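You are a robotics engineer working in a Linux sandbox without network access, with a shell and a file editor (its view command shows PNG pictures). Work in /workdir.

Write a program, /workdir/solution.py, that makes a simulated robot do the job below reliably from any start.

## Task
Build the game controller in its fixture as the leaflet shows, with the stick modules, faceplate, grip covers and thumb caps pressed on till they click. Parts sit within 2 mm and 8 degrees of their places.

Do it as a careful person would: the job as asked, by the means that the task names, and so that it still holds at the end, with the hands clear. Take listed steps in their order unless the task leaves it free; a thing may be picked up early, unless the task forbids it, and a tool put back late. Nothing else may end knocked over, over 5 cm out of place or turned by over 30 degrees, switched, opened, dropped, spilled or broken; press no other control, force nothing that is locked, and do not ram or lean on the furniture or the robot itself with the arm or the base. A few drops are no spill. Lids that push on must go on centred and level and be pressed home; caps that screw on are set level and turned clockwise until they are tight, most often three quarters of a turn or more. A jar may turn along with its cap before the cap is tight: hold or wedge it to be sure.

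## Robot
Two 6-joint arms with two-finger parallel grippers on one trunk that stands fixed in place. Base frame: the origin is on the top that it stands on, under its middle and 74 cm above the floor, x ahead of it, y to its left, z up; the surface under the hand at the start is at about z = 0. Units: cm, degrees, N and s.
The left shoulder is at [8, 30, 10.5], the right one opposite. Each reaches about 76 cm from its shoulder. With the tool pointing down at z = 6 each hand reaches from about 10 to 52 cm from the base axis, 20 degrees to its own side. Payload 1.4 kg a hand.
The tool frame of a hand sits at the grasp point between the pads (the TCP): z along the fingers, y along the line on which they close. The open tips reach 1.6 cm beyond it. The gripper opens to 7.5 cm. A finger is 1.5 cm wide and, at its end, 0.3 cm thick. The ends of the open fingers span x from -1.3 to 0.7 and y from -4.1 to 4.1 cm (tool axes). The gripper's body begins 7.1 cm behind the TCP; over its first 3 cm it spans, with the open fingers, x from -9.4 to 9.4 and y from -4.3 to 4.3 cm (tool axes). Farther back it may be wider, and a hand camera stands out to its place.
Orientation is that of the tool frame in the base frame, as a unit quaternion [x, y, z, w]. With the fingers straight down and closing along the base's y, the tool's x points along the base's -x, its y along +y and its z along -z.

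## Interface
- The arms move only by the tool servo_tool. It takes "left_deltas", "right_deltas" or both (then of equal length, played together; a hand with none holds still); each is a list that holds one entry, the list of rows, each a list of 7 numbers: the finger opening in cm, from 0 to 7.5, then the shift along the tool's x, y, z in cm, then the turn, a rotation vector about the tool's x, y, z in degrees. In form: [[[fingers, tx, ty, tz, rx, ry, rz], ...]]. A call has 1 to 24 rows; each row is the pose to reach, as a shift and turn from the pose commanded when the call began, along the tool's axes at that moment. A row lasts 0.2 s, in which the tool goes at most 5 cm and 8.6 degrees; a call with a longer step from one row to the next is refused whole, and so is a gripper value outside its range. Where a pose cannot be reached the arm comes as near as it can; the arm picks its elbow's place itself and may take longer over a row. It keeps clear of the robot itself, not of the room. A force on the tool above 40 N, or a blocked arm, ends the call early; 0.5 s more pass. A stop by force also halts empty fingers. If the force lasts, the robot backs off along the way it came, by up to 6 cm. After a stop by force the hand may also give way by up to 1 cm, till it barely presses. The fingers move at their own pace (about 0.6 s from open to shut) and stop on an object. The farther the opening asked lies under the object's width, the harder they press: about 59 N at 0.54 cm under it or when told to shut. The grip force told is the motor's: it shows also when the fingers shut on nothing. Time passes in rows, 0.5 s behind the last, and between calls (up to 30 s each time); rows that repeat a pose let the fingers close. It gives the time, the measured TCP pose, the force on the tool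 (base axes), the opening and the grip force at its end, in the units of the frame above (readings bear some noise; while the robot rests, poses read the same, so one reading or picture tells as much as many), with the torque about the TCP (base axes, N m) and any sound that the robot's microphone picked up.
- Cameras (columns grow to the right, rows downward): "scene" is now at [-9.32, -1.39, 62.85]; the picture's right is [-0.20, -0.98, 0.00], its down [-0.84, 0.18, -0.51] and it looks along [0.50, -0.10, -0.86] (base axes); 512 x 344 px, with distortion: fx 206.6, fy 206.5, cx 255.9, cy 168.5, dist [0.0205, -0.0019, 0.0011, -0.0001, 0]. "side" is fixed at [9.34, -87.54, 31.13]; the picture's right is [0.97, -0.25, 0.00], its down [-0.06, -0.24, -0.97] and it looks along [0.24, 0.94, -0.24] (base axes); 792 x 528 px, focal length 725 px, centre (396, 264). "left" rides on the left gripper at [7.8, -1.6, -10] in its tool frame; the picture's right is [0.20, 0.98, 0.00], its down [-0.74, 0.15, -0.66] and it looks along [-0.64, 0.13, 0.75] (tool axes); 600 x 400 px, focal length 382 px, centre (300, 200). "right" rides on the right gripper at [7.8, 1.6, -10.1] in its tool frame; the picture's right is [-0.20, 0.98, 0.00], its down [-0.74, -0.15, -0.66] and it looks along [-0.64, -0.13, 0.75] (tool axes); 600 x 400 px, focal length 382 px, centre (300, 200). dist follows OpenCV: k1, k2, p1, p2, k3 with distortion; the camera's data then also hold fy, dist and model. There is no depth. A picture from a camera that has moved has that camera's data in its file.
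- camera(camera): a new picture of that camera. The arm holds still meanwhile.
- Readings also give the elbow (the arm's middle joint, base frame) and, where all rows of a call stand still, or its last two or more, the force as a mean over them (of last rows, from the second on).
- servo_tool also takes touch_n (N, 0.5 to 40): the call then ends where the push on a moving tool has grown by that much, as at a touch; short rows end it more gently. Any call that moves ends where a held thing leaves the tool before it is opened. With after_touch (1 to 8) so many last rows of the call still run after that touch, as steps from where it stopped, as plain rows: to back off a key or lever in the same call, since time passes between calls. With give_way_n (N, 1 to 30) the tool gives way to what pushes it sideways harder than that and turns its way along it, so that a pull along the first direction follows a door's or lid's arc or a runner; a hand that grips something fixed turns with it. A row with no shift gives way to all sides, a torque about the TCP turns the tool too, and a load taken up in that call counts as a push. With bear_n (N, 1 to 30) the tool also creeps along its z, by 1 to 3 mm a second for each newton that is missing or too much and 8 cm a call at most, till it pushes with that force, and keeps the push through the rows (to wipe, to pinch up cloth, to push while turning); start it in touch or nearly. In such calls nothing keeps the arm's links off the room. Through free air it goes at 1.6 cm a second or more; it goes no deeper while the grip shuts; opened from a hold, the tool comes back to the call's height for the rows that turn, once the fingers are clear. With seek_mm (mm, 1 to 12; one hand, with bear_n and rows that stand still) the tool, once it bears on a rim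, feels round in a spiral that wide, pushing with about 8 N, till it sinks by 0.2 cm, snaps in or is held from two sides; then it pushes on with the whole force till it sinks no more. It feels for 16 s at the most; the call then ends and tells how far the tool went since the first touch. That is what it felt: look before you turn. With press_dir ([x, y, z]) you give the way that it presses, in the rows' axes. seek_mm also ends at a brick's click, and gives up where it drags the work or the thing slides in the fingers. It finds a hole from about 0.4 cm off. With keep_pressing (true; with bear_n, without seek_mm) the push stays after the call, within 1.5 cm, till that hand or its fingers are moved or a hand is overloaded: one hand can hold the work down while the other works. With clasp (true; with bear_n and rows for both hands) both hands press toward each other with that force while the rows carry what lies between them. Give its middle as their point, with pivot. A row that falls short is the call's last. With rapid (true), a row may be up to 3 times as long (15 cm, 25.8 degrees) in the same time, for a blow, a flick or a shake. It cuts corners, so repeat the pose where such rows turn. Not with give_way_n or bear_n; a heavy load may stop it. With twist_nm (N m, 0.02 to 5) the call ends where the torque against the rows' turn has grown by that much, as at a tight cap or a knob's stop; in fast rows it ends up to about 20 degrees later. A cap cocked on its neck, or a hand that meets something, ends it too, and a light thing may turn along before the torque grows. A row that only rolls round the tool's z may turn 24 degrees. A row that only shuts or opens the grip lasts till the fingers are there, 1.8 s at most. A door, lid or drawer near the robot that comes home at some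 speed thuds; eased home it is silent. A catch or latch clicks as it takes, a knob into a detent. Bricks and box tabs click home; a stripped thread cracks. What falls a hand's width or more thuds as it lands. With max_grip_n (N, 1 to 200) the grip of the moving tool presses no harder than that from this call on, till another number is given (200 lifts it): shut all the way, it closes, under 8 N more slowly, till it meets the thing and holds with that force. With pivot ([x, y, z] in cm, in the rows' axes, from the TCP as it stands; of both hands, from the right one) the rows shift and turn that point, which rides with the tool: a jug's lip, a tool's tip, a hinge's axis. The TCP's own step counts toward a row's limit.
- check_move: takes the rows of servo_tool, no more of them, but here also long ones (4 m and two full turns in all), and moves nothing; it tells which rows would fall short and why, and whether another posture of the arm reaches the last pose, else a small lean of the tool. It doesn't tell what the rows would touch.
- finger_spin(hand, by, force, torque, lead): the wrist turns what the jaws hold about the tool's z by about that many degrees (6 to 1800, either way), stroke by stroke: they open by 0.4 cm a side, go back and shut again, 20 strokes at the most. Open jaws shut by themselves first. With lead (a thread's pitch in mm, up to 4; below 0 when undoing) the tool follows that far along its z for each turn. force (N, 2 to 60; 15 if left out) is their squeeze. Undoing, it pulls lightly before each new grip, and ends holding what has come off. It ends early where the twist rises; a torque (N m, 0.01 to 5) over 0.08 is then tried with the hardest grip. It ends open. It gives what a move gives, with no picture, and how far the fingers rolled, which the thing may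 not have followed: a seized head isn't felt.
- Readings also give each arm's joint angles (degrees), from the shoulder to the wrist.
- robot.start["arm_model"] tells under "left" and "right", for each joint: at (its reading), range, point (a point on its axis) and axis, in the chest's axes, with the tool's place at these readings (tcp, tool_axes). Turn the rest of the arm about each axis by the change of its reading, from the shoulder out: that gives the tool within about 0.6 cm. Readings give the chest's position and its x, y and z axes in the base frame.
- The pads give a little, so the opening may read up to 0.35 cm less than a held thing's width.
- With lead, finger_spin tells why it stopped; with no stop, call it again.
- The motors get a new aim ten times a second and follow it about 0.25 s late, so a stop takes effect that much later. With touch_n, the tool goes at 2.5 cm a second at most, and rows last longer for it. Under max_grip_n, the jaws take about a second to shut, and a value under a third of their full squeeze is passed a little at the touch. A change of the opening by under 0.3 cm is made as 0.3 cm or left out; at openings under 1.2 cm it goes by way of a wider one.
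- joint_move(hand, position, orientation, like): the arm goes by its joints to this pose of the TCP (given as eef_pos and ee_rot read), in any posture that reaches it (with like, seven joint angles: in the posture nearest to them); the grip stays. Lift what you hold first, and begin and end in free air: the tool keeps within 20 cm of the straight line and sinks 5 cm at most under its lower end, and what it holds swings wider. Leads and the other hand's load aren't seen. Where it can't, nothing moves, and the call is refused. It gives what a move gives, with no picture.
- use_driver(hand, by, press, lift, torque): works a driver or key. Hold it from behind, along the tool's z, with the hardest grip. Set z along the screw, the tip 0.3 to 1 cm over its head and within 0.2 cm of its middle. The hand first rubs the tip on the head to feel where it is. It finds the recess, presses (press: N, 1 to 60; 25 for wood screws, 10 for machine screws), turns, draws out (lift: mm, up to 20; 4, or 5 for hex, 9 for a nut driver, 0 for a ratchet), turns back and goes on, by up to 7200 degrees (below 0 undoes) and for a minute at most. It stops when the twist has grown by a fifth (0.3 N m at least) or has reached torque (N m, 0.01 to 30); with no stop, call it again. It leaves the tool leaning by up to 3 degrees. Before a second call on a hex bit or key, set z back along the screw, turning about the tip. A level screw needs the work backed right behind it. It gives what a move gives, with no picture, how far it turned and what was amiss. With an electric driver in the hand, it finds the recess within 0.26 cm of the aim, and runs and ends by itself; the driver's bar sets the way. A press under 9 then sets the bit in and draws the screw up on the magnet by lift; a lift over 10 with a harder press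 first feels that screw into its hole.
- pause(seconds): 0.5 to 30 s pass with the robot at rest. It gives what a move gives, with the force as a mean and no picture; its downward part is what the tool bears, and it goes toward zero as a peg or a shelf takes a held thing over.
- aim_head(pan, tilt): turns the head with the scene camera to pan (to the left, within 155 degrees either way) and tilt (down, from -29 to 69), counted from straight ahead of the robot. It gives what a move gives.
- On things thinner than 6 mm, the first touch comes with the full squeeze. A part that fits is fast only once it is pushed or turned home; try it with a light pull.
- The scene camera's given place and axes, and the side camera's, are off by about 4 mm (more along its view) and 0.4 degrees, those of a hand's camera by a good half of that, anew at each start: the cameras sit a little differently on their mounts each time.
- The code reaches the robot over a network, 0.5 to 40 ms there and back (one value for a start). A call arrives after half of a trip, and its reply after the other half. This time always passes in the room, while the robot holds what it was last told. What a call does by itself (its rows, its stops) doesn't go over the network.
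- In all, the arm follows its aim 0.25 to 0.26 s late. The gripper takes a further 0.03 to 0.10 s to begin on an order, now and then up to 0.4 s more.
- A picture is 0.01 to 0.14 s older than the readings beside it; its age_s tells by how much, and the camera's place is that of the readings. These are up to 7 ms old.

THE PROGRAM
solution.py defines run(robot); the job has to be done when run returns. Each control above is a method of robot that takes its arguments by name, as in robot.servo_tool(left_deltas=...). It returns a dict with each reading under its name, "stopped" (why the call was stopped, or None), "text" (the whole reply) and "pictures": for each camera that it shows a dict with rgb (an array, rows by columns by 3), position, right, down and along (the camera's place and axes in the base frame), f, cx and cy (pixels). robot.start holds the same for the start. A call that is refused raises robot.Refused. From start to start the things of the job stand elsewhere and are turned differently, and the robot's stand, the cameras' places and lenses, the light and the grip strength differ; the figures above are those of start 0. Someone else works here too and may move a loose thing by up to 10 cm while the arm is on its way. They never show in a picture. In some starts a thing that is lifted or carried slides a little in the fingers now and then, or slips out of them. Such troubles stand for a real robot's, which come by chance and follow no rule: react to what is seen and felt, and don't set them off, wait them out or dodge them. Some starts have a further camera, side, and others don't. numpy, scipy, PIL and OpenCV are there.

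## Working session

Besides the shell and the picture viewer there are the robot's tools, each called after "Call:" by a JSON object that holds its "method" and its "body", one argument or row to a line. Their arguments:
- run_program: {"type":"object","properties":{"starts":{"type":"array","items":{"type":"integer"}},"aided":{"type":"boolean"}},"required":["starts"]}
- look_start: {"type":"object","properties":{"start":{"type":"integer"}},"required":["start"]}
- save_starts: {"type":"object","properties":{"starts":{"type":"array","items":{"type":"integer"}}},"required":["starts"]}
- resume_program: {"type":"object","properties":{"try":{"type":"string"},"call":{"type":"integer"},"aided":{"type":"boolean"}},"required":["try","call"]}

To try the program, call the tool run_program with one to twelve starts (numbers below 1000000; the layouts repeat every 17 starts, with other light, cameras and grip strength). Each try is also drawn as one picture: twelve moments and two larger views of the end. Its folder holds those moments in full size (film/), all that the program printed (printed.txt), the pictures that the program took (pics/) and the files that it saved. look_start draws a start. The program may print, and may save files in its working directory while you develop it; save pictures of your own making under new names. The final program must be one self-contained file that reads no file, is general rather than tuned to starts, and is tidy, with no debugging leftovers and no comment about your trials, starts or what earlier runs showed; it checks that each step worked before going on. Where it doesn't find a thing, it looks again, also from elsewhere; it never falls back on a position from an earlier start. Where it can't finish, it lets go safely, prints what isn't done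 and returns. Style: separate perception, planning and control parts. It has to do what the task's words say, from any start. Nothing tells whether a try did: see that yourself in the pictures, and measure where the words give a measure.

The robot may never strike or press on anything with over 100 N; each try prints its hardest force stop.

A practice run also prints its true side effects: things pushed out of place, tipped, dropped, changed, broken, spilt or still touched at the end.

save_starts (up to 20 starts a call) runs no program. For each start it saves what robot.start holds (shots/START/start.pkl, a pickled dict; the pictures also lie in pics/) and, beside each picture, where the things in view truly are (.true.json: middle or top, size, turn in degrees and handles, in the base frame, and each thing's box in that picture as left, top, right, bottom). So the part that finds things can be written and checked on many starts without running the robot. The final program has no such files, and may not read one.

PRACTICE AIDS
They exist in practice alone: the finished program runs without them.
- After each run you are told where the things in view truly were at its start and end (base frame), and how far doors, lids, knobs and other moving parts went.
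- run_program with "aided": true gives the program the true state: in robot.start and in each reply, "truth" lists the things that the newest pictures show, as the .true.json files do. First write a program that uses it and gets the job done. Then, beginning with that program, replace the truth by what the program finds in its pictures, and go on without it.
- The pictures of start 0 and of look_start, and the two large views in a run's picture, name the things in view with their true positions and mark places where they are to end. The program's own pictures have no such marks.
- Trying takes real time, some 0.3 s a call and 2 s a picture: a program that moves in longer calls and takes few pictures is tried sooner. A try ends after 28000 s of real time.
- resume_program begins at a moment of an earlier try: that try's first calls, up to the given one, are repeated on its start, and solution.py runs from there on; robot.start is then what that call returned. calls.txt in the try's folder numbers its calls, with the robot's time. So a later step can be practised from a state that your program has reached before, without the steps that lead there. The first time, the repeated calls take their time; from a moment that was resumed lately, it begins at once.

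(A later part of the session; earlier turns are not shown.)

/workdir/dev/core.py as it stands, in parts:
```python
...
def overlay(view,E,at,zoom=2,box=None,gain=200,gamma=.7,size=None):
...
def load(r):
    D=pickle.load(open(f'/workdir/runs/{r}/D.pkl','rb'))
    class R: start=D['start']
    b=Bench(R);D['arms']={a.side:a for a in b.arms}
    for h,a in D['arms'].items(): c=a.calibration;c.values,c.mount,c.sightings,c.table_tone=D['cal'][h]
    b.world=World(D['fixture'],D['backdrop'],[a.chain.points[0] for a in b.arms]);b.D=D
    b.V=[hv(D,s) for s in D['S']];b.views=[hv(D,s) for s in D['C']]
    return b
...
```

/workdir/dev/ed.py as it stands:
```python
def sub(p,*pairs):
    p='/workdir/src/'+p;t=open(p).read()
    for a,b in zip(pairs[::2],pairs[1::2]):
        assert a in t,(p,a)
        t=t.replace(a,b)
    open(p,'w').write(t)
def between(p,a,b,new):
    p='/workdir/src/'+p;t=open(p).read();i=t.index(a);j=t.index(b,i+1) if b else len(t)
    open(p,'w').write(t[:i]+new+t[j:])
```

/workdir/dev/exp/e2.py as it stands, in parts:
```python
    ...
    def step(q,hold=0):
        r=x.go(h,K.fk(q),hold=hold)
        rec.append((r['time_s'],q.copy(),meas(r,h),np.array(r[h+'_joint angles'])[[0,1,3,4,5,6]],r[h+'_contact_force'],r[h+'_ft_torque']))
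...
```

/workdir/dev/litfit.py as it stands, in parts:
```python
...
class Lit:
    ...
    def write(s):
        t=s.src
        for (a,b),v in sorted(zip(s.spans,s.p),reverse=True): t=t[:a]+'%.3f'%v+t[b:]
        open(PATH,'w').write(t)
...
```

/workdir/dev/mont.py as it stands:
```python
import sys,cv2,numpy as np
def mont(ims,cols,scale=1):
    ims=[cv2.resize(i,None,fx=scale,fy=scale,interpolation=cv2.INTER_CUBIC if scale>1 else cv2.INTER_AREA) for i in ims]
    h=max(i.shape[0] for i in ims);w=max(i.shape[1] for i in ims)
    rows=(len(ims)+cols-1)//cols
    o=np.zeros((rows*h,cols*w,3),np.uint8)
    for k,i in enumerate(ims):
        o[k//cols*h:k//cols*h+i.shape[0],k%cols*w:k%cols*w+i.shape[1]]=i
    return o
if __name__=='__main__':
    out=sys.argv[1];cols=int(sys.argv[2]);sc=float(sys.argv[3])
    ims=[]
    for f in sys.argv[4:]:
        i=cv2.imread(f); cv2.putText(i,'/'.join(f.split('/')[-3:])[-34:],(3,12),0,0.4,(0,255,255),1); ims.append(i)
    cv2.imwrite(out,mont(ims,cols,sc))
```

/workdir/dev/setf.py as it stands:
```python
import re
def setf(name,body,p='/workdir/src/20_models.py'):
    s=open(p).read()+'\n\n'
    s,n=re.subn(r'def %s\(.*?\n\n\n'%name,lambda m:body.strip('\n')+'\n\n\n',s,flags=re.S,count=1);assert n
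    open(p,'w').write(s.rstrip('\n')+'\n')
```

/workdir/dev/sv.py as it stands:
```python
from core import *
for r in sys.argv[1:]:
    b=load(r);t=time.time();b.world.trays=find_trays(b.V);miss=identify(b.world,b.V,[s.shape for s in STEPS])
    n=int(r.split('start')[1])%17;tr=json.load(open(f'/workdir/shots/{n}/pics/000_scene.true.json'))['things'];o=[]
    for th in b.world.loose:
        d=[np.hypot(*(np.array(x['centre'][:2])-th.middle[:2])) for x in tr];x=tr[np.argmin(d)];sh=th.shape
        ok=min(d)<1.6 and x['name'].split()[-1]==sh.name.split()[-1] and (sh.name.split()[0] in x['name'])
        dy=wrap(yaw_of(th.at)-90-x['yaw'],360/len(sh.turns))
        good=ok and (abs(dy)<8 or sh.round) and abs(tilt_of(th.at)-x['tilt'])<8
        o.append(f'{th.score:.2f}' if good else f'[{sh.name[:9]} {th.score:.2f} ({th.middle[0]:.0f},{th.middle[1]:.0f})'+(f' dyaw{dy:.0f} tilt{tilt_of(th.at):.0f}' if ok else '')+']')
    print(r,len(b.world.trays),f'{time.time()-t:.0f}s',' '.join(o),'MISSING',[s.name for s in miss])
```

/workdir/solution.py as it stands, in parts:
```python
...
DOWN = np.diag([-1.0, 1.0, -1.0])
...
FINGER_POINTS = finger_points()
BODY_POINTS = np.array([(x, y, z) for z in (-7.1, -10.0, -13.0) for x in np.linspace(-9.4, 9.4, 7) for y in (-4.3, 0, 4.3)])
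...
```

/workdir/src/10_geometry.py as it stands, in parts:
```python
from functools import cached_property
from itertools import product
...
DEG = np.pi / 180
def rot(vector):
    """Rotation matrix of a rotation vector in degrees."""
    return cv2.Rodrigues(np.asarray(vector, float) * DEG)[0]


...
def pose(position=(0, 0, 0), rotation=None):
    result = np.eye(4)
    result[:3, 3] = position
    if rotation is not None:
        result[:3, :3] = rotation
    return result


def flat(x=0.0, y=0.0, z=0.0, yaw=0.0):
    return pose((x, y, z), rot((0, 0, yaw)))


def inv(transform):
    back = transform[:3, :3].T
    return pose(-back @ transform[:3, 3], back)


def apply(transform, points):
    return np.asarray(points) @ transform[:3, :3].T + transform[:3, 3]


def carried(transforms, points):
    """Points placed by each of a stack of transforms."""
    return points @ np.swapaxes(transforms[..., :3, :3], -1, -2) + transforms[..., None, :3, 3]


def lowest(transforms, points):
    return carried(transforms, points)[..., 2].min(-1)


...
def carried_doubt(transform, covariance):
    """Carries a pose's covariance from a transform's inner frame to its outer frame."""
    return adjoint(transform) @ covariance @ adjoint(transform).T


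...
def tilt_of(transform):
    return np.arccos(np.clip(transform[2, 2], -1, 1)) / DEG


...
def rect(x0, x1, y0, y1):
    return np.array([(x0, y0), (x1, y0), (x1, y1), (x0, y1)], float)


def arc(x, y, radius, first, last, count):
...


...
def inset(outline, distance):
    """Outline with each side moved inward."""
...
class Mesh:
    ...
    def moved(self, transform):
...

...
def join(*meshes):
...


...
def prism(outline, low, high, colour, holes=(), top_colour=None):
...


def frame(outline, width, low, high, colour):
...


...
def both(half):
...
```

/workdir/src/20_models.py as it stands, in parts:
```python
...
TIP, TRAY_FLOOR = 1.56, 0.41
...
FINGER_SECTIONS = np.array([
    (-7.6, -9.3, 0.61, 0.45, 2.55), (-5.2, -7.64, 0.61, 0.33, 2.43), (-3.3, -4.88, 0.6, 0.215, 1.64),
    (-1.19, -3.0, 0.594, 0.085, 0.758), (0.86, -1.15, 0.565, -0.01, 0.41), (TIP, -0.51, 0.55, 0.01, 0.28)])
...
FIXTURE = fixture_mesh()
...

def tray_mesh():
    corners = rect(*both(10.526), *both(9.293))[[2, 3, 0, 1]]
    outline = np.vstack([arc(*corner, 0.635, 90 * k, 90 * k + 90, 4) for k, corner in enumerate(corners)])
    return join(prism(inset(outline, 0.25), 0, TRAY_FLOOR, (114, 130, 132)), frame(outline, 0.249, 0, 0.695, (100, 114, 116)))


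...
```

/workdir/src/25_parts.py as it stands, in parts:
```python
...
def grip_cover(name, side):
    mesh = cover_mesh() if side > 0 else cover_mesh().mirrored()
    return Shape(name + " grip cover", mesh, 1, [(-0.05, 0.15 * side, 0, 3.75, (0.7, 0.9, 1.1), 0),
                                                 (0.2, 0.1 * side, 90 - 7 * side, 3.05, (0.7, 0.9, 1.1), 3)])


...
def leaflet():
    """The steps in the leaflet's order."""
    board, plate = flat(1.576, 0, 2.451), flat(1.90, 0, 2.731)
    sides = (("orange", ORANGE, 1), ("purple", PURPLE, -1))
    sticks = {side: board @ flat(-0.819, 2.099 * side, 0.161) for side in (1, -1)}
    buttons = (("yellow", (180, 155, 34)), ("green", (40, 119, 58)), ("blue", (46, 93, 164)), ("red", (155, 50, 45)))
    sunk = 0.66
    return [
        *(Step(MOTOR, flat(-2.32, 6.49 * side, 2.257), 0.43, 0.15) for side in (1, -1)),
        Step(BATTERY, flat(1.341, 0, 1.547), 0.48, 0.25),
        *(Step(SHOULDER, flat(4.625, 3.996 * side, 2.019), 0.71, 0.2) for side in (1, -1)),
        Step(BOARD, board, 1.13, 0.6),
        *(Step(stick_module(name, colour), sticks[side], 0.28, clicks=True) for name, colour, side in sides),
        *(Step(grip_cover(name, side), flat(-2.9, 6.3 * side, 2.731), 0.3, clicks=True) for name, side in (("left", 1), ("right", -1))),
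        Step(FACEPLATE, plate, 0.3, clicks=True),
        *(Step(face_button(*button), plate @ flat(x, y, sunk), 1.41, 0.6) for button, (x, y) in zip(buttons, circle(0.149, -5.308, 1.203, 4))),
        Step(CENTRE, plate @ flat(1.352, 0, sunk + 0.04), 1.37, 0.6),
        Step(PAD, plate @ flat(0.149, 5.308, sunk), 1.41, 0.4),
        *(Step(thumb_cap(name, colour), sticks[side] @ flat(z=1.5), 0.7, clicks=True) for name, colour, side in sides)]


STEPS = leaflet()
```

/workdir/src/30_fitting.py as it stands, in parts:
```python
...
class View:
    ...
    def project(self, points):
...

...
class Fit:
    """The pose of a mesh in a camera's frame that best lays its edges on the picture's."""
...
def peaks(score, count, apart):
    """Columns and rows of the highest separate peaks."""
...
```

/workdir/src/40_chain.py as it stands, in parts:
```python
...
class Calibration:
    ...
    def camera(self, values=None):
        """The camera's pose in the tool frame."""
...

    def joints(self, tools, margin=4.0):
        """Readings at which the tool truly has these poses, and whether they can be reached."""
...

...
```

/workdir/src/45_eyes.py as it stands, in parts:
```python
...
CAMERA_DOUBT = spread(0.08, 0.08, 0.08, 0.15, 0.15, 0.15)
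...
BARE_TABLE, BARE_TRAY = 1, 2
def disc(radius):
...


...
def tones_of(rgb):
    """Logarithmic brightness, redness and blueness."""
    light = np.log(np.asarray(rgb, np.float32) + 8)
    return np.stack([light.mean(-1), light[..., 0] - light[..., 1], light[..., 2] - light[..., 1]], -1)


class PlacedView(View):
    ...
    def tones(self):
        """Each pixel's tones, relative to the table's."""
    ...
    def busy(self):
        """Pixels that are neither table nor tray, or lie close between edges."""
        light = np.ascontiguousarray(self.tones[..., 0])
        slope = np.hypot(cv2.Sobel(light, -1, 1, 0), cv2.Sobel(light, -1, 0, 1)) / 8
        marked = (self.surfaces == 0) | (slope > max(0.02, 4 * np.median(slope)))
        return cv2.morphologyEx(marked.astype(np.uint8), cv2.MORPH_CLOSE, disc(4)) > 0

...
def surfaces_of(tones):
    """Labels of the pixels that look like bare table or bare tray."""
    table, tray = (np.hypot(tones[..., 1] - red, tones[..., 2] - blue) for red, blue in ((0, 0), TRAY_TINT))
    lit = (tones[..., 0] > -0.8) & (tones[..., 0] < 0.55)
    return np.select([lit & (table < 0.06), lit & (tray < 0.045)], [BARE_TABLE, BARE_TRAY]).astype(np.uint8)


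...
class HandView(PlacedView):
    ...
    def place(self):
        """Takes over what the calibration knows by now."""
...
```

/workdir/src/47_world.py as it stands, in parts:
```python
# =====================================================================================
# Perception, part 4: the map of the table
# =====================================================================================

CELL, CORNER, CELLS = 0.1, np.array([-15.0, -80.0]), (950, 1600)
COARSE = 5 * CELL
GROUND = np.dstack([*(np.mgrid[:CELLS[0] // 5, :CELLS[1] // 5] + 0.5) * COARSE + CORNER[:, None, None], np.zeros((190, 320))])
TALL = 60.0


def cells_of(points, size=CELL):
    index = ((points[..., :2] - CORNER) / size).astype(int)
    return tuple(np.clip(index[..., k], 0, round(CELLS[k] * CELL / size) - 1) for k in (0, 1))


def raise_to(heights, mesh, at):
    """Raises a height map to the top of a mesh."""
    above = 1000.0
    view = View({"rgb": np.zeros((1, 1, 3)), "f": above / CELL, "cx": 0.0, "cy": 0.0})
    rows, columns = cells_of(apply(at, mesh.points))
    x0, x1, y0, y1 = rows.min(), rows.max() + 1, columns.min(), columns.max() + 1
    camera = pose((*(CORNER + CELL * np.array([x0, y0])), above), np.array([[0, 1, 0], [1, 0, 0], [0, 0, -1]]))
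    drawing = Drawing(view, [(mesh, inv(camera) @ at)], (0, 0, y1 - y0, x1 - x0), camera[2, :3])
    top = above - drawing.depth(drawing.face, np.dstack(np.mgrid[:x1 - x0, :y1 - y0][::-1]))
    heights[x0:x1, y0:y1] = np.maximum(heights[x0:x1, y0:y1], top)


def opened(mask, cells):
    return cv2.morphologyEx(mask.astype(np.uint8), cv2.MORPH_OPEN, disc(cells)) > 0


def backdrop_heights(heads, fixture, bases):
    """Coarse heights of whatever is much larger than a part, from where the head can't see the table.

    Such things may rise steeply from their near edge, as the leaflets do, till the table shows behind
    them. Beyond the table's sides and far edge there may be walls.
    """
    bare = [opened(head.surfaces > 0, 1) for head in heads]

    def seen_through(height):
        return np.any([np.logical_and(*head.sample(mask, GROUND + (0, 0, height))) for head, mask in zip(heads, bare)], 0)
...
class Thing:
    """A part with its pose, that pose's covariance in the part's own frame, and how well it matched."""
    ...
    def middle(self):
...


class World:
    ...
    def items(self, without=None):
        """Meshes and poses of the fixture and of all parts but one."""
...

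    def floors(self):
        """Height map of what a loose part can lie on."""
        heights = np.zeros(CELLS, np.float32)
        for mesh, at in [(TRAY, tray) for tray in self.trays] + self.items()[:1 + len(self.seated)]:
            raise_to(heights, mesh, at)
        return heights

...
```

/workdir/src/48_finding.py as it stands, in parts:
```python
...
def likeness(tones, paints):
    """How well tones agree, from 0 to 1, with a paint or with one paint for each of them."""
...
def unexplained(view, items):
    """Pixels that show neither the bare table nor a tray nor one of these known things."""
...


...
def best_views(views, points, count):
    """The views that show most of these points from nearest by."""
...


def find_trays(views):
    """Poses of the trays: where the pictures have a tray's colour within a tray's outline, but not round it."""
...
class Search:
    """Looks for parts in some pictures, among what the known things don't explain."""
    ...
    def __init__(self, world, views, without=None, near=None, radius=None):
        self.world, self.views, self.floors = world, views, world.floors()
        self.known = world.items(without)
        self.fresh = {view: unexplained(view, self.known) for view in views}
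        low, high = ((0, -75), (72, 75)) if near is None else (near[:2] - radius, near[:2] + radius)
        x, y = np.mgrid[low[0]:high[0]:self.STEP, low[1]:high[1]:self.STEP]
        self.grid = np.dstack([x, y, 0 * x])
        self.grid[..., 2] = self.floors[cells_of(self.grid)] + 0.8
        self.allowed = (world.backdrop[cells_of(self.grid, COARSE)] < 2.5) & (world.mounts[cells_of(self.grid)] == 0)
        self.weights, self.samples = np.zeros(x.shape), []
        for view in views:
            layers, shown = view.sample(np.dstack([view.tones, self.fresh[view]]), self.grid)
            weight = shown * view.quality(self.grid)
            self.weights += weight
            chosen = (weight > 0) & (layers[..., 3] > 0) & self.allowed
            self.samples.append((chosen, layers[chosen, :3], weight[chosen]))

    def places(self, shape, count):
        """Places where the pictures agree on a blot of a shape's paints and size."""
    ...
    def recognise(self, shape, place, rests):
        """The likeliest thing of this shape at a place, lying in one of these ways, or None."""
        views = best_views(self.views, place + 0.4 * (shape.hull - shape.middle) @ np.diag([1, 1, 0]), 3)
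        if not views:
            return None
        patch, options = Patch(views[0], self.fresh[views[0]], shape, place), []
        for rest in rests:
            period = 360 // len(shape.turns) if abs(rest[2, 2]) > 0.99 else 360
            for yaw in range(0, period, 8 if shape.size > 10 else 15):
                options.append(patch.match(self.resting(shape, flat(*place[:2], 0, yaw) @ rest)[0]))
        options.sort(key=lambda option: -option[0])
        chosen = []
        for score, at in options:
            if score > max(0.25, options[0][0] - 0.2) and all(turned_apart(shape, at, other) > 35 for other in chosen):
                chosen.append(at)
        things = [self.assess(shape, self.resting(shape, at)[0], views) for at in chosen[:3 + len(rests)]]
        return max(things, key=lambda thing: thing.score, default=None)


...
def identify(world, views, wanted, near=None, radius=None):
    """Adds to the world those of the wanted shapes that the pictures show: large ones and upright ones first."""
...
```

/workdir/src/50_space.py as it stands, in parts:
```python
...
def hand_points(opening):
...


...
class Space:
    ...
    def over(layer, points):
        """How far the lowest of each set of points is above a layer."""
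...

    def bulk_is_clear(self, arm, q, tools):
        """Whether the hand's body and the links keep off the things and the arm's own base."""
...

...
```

```bash
cd /workdir/dev; cat >> core.py <<'E'
def crops(V,things,n=3,size=150):
    o=[]
    for th in things:
        for v in best_views(V,apply(th.at,th.shape.hull),n):
            seen=inv(v.camera)@th.at;f=Fit(v,th.shape.mesh,seen,carried_doubt(inv(seen),CAMERA_DOUBT));c=v.project(apply(seen,th.shape.middle));r=.9*th.shape.size*v.f/seen[2,3]+6
            o.append(overlay(v,[f.edges],[f.at],box=(c[0]-r,c[1]-r,c[0]+r,c[1]+r),size=size))
    return o
E
cat > t.py <<'E'
from core import *
b=load('016_start25');b.world.trays=find_trays(b.V);S=Search(b.world,b.V);print(b.world.trays[0][:2,3],b.world.trays[1][:2,3])
print(S.places(CENTRE,7));T=[]
for s,p in((CENTRE,(26.7,-3.4,.8)),(MOTOR,(43,16.6,.8)),(MOTOR,(10.7,15.8,.8))):
    th=S.recognise(s,np.array(p),s.rests[:1]);print(th.score,th.middle);T.append(th)
cv2.imwrite('v/a.png',mont(crops(b.V,T,3,140),9))
E
python3 t.py
```

```text
[30.446 32.522] [ 30.188 -13.768]
[array([ 27.5  , -18.5  ,   1.208]), array([ 10.5 , -28.75,   0.8 ]), array([ 33.25 , -23.25 ,   1.208]), array([ 35.   , -23.25 ,   1.208]), array([10.5, 27.5,  0.8]), array([41.   , 22.75 ,  1.485]), array([ 36.75 , -23.25 ,   1.207])]
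0.30240643943603335 [25.205 -3.571  1.324]
0.5783789229272689 [43.541 17.151  0.72 ]
0.5399875596338118 [10.864 15.986  0.728]
```

View /workdir/dev/v/a.png

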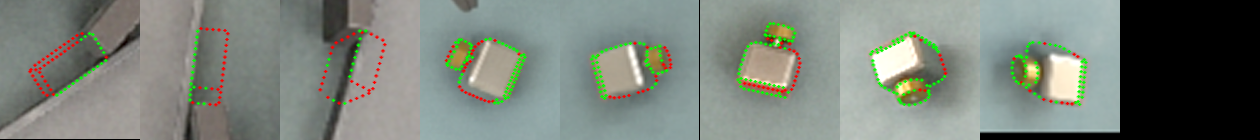

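```bash
cd /workdir/dev; cat > t.py <<'E'
from core import *
b=load('016_start25');b.world.trays=find_trays(b.V);identify(b.world,b.V,[s.shape for s in STEPS]);S=Search(b.world,b.V)
print(S.places(CENTRE,7));T=[];s=CENTRE
for p in((27.2,-2.4,.8),(27.2,-3,.8)):
    th=S.recognise(s,np.array(p),s.rests[:1]);print(th and (th.score,th.middle));T+=[th] if th else []
p=np.array([27.2,-2.6,.8]);ims=[]
for v in best_views(b.V,p[None],4):
        x,y=v.project(apply(inv(v.camera),p)).astype(int);w=np.s_[max(y-35,0):y+35,max(x-35,0):x+35];print(v.tones[y,x])
        ims+=[v.rgb[w][...,::-1]]+[np.repeat((255*likeness(v.tones[w],c)*S.fresh[v][w]).astype(np.uint8)[...,None],3,2) for c in s.paints]
cv2.imwrite('v/a.png',mont(ims,10,2))
E
python3 t.py
```

```text
[array([ 27.5  , -18.25 ,   1.208]), array([ 33.5  , -23.25 ,   1.208]), array([ 10.5 , -28.75,   0.8 ]), array([ 35.25 , -23.25 ,   1.208]), array([35. , 31. ,  1.2]), array([10.5, 27.5,  0.8]), array([41.   , 22.75 ,  1.485])]
(np.float64(0.3459145135682021), array([27.103, -3.243,  0.646]))
(np.float64(0.35833287381841433), array([27.166, -3.273,  0.87 ]))
[-0.549  0.096 -0.035]
[-0.873  0.046 -0.042]
[-0.586  0.106 -0.022]
[-1.065  0.045 -0.049]
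```

View /workdir/dev/v/a.png

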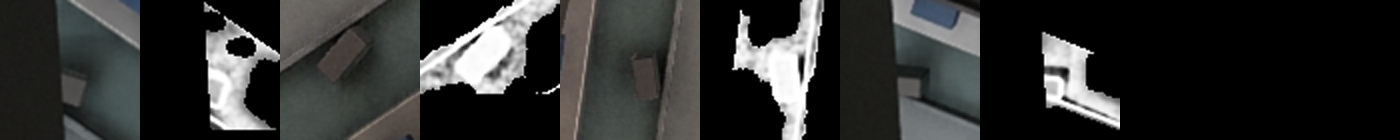

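```bash
cd /workdir/dev; python3 - <<'E'
from ed import *
sub('45_eyes.py','np.float32) + 8)','np.float32) + 4)','lit = (tones[..., 0] > -0.8) & (tones[..., 0] < 0.55)','lit = (tones[..., 0] > -1.25) & (tones[..., 0] < 0.55)',
'''"""Pixels that are neither table nor tray, or lie close between edges."""''','''"""Pixels that are neither table nor tray. Grey parts look like a tray, but lie close between edges."""''',
'''        return cv2.morphologyEx(marked.astype(np.uint8), cv2.MORPH_CLOSE, disc(4)) > 0''','''        between = cv2.morphologyEx(marked.astype(np.uint8), cv2.MORPH_CLOSE, disc(int(0.35 * self.f / self.camera[2, 3])))
        return (between > 0) & (self.surfaces != BARE_TABLE)''')
between('20_models.py','def tray_mesh',None,'''def tray_meshes():
    corners = rect(*both(10.526), *both(9.293))[[2, 3, 0, 1]]
    outline = np.vstack([arc(*corner, 0.635, 90 * k, 90 * k + 90, 4) for k, corner in enumerate(corners)])
    rim = frame(outline, 0.249, 0, 0.695, (100, 114, 116))
    return join(prism(inset(outline, 0.25), 0, TRAY_FLOOR, (114, 130, 132)), rim), rim


TRAY, TRAY_RIM = tray_meshes()
''')
sub('48_finding.py',"unexplained(view, self.known) for","unexplained(view, self.known + [(TRAY_RIM, tray) for tray in world.trays]) for")
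E
python3 sv.py 017_start19 016_start25 016_start32
```

```text
017_start19 2 10s 0.92 0.61 [right gri 0.91 (47,-23)] 0.89 [purple th 0.86 (27,-33)] 0.86 0.86 0.83 0.80 0.78 0.78 0.77 0.76 [purple st 0.75 (34,21)] 0.74 0.69 0.64 0.60 0.60 MISSING []
016_start25 2 18s 0.87 0.67 [right gri 0.87 (48,-19)] 0.87 0.86 0.84 [purple th 0.84 (13,-2)] 0.82 0.82 0.81 0.80 0.77 0.76 0.74 [purple st 0.73 (44,6)] 0.66 0.62 0.55 [centre bu 0.53 (27,-3) dyaw34 tilt180] MISSING []
016_start32 2 11s 0.91 0.71 0.90 [right gri 0.88 (13,13)] 0.87 0.86 0.86 [purple th 0.84 (22,12)] 0.82 0.81 0.81 0.81 0.78 0.77 [purple st 0.74 (26,64)] 0.72 0.70 0.66 0.59 MISSING []
```

```bash
cd /workdir/dev; python3 - <<'E'
from ed import *
sub('48_finding.py',"return max(things, key=lambda thing: thing.score, default=None)","return max(things, key=lambda thing: thing.score + 0.06 * (tilt_of(thing.at) < 30), default=None)")
sub('47_world.py','''    def floors(self):''','''    def assembly(self):
        """The fixture with what is seated in it, as one mesh in its frame."""
        return join(FIXTURE, *(thing.shape.mesh.moved(inv(self.fixture) @ thing.at) for thing in self.seated))

    def floors(self):''')
sub('25_parts.py','(0.2, 0.1 * side, 90 - 7 * side, 3.05,','(0.2, 0.1 * side, 90 - 7 * side, 3.2,','1.41, 0.6) for button','1.41, 0.85) for button')
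open('/workdir/src/55_grasps.py','w').write('''# =====================================================================================
# Planning, part 2: which arm takes a part, how, and where it puts it
# =====================================================================================

PAD_SPOT = np.array([0.02, 0.0, TIP - 0.25])
STEEPEST_LEAN = 50


class Grasps:
    """Ways to pinch a shape: tool poses in the part's frame, each with a width and a cost."""

    def __init__(self, tools, widths, costs):
        self.tools, self.widths, self.costs = tools, widths, costs

    def __getitem__(self, chosen):
        return Grasps(self.tools[chosen], self.widths[chosen], self.costs[chosen])


@lru_cache(None)
def grasps_of(shape):
    """All the pinches of a shape, at any lean about the closing line, that keep the fingers off the rest of it."""
    body = np.concatenate([shape.mesh.edges[:, 0] * share + shape.mesh.edges[:, 1] * (1 - share) for share in (0, 0.3, 0.5, 0.7)])
    options = []
    for x, y, direction, width, heights, handicap in shape.pinches:
        flips = (0, 180) if len(shape.turns) == 1 else (0,)
        for height, flip, lean, offset in product(heights, flips, range(-180, 180, 10), (0, -0.3, 0.3)):
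            turn = rot((0, 0, direction - 90 + flip)) @ rot((0, -lean, 0)) @ DOWN
            tool = pose((x, y, height), turn) @ pose(-PAD_SPOT - (offset, 0, 0))
            along, across, deep = apply(inv(tool), body).T
            back, front = (np.interp(deep, FINGER_SECTIONS[:, 0], FINGER_SECTIONS[:, k]) for k in (1, 2))
            struck = (np.abs(across) > width / 2 + 0.15) & (deep < TIP + 0.15) & (along > back - 0.15) & (along < front + 0.15)
            if not struck.any():
                options.append((tool, width, handicap + 2 * (height - heights[0]) + 3 * abs(offset)))
    return Grasps(*map(np.array, zip(*options)))


def handling_costs(arm, space, tools, openings, rise, gap):
    """How awkward it is to come down from a rise to each tool pose; infinite where it can't be done."""
    shape, tools = tools.shape[:-2], tools.reshape(-1, 4, 4)
    openings, costs = np.broadcast_to(openings, shape).ravel(), np.full(len(tools), np.inf)
    left = np.flatnonzero((tools[:, 2, 2] < -np.cos(STEEPEST_LEAN * DEG)) & (np.abs(tools[:, 2, 1]) < 0.5))
    for height in (rise, 0):
        q, reached = arm.calibration.joints(flat(z=height) @ tools[left], 5.0)
        left, q = left[reached], q[reached]
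        clear = space.bulk_is_clear(arm, q, flat(z=height) @ tools[left])
        left, q = left[clear], q[clear]
    points = carried(tools[left], hand_points(0))
    points += tools[left, None, :3, 1] * openings[left, None, None] * np.repeat([0.5, -0.5], len(FINGER_POINTS))[:, None]
    room, wide_room = (space.over(layer, points) for layer in (space.close, space.near))
    pitch = np.arcsin(-tools[left, 2, 0]) / DEG
    slack = np.minimum(q - arm.chain.low, arm.chain.high - q).min(1)
    body_room = space.over(space.near, carried(tools[left], BODY_POINTS))
    awkward = (((pitch + 8) / 20) ** 2 + (tools[left, 2, 1] / 0.15) ** 2 + np.maximum(15 - slack, 0) / 5
               + np.maximum(0.3 - room, 0) * 4 + 0.5 * (wide_room < 0) + np.maximum(3 - body_room, 0) / 2)
    costs[left] = np.where(room > gap, awkward, np.inf)
    return costs.reshape(shape)


def pick_costs(arm, space, places, grasps):
    """Costs, by place and grasp, of taking a part there, and the openings with which to come down."""
    tools = places[:, None] @ grasps.tools
    wide = handling_costs(arm, space, tools, grasps.widths + 1.2, 3.0, 0.12)
    narrow, blocked = np.full(wide.shape, np.inf), np.isinf(wide)
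    widths = np.broadcast_to(grasps.widths, wide.shape)
    narrow[blocked] = handling_costs(arm, space, tools[blocked], widths[blocked] + 0.5, 3.0, 0.12) + 3
    return np.minimum(wide, narrow), widths + np.where(blocked, 0.5, 1.2)


def seat_costs(arm, space, seats, step, grasps):
    """Costs, by seat and grasp, of bringing a part into it."""
    tools = (flat(z=step.release) @ seats)[:, None] @ grasps.tools
    return handling_costs(arm, space, tools, grasps.widths + 0.5, step.entry + 2.0, 0.08)


def free_spots(world, heights, shape, arms, count):
    """Flat, empty places on the table or a tray, as handy to both arms as there are."""
    coarse = heights.reshape(CELLS[0] // 5, 5, CELLS[1] // 5, 5).max((1, 3))
    room = disc(int((shape.size / 2 + 2.0) / COARSE))
    free = (cv2.dilate(coarse, room) - cv2.erode(coarse, room) < 0.05) & (coarse < TRAY_FLOOR + 0.05) & (GROUND[..., 0] > 10)
    reach = np.max([np.abs(np.linalg.norm(GROUND[..., :2] - arm.chain.points[0, :2], axis=-1) - 30) for arm in arms], 0)
    found = peaks(np.where(free, -reach, -np.inf), count, 8)
    return [GROUND[row, column] + (0, 0, coarse[row, column]) for column, row in found if free[row, column]]


class Move:
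    """An arm's grasp of a thing, and the pose in which to put it down, unless it goes straight to its seat."""

    def __init__(self, cost, arm, place, grasp, opening, spot=None):
        self.cost, self.arm, self.place, self.grasp, self.opening, self.spot = cost, arm, place, grasp, opening, spot


class Planner:
    """Finds the best next move of a thing toward a step's seat."""

    DETOUR = 4.0

    def __init__(self, world, spaces, thing, step):
        self.world, self.spaces, self.thing, self.shape = world, spaces, thing, thing.shape
        self.grasps = grasps_of(self.shape)
        self.places = levelled(thing) @ self.shape.turns
        seats = world.fixture @ step.seat @ self.shape.turns
        self.picks = {arm: pick_costs(arm, space, self.places, self.grasps) for arm, space in spaces.items()}
        self.seatings = {arm: seat_costs(arm, space, seats, step, self.grasps).min(0) * 1.5 + self.grasps.costs
                         for arm, space in spaces.items()}

    def move_with(self, arm, onward, spots=None):
        """The best move of an arm, given each grasp's cost after the pick."""
        costs, openings = self.picks[arm]
        total = costs + onward
        turn, grasp = np.unravel_index(total.argmin(), total.shape)
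        return Move(total.min(), arm, self.places[turn], self.grasps[grasp], openings[turn, grasp], None if spots is None else spots[grasp])

    def best(self):
        moves = [self.move_with(arm, onward) for arm, onward in self.seatings.items()]
        if min(move.cost for move in moves) > 2 * self.DETOUR + 2:
            moves += self.detours()
        move = min(moves, key=lambda move: move.cost)
        return move if np.isfinite(move.cost) else None

    def detours(self):
        """Moves that put the thing down in a better place, upright if that can be done, else more upright."""
        spots = free_spots(self.world, self.world.heights(self.thing), self.shape, self.spaces, 5)
        places = np.array([flat(*spot, yaw) @ self.shape.rests[0] for spot in spots for yaw in range(0, 360, 30)]).reshape(-1, 4, 4)
        after = np.full(len(places), np.inf)
        for arm, seating in self.seatings.items():
            fit = np.isfinite(seating)
            costs = pick_costs(arm, self.spaces[arm], places, self.grasps[fit])[0] + seating[fit]
            after = np.minimum(after, costs.min(1, initial=np.inf))
        if self.shape.round:
            after = np.repeat(after.reshape(-1, 12).min(1), 12)
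        if np.isinf(after).all():
            return []
        for lean in range(0, max(int(tilt_of(self.thing.at)) - 35, 1), 10):
            leans = [pose(rotation=rot(lean * np.array(axis))) for axis in ((1, 0, 0), (-1, 0, 0), (0, 1, 0), (0, -1, 0))[:4 if lean else 1]]
            leaning = np.concatenate([places @ flat(z=-lowest(turn, self.shape.hull)) @ turn for turn in leans])
            moves = []
            for arm, space in self.spaces.items():
                able = np.isfinite(self.picks[arm][0]).any(0)
                costs = np.full((len(leaning), len(able)), np.inf)
                costs[:, able] = handling_costs(arm, space, leaning[:, None] @ self.grasps.tools[able], self.grasps.widths[able] + 1.2, 3.0, 0.12)
                costs = 0.5 * costs + np.tile(after, len(leans))[:, None] + self.grasps.costs + self.DETOUR + lean / 3
                moves.append(self.move_with(arm, costs.min(0), leaning[costs.argmin(0)]))
            if any(np.isfinite(move.cost) for move in moves):
                return moves
        return []


def levelled(thing):
    """A thing's pose; a round one is spun about its own axis till its y is level."""
    if not thing.shape.round or tilt_of(thing.at) < 3:
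        return thing.at
    return thing.at @ flat(yaw=np.arctan2(thing.at[2, 1], thing.at[2, 0]) / DEG)
''')
sub('10_geometry.py','import cached_property','import cached_property, lru_cache')
E
cat > t.py <<'E'
from core import *
for r in sys.argv[1:]:
    b=load(r);w=b.world;w.trays=find_trays(b.V);identify(w,b.V,[s.shape for s in STEPS]);o=[];t=time.time()
    for st in STEPS:
        th=next(x for x in w.loose if x.shape is st.shape)
        m=Planner(w,{a:b.space(a,th) for a in b.arms},th,st).best()
        if m is None: o.append(f'{st.shape.name[:9]}({th.middle[0]:.0f},{th.middle[1]:.0f}):NONE')
        else:
            T=m.place@m.grasp.tools;o.append(f'{st.shape.name[:9]}:{m.arm.side[0]}{m.cost:.0f}/p{np.degrees(np.arcsin(-T[2,0])):.0f}/h{apply(m.grasp.tools,PAD_SPOT)[2]:.1f}'+(f'>({m.spot[0,3]:.0f},{m.spot[1,3]:.0f})' if m.spot is not None else ''))
        w.loose.remove(th);w.seated.append(Thing(st.shape,w.fixture@st.seat))
    print(r,round(time.time()-t),' '.join(o))
E
python3 t.py 017_start19 016_start25 016_start32
```

```text
017_start19 4 rumble mo:l5/p-20/h1.2 rumble mo:l6/p-10/h0.7>(19,0) battery p:r3/p-0/h0.6 shoulder :r9/p20/h1.2 shoulder :r1/p-10/h0.7 circuit b:r7/p20/h0.2 orange st:l17/p40/h0.9>(19,0) purple st:l4/p-10/h0.8>(15,0) left grip:r4/p-10/h0.9 right gri:r1/p-10/h0.7 faceplate:r0/p0/h0.9 yellow fa:r1/p-10/h1.2 green fac:r1/p-10/h1.2 blue face:r1/p-10/h1.2 red face :r2/p-10/h1.4 centre bu:r2/p-0/h1.2 direction:r2/p10/h1.7 orange th:r0/p-10/h1.3 purple th:r0/p-10/h1.3
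016_start25 3 rumble mo:l4/p10/h1.1 rumble mo:l4/p-10/h1.1 battery p:l8/p-10/h0.7>(17,6) shoulder :l4/p-10/h1.0 shoulder :l6/p-0/h0.7>(17,-1) circuit b:l1/p0/h0.1 orange st(14,26):NONE purple st:l2/p10/h0.9 left grip:l1/p-0/h0.7 right gri:r2/p-0/h0.7 faceplate:r5/p20/h0.9 yellow fa:r1/p-10/h1.2 green fac:r1/p-10/h1.2 blue face:r2/p-10/h1.4 red face (8,2):NONE centre bu:l3/p-0/h1.2 direction:l0/p-10/h1.7 orange th:l0/p-10/h1.3 purple th:r0/p-10/h1.3
016_start32 2 rumble mo:l2/p-0/h1.1 rumble mo:l2/p-10/h1.1 battery p:l4/p0/h0.6 shoulder :l1/p-10/h0.7 shoulder :l1/p-10/h0.9 circuit b:l1/p-0/h0.1 orange st:l0/p-10/h0.9 purple st:l0/p-10/h0.9 left grip:l1/p-10/h0.7 right gri:l1/p-10/h0.7 faceplate:l2/p10/h0.9 yellow fa:l2/p0/h1.2 green fac:l1/p-10/h1.2 blue face:l1/p-10/h1.2 red face :l2/p-10/h1.4 centre bu:l3/p-0/h1.2 direction:l0/p-10/h1.7 orange th:l0/p-10/h1.3 purple th:l0/p-10/h1.3
```

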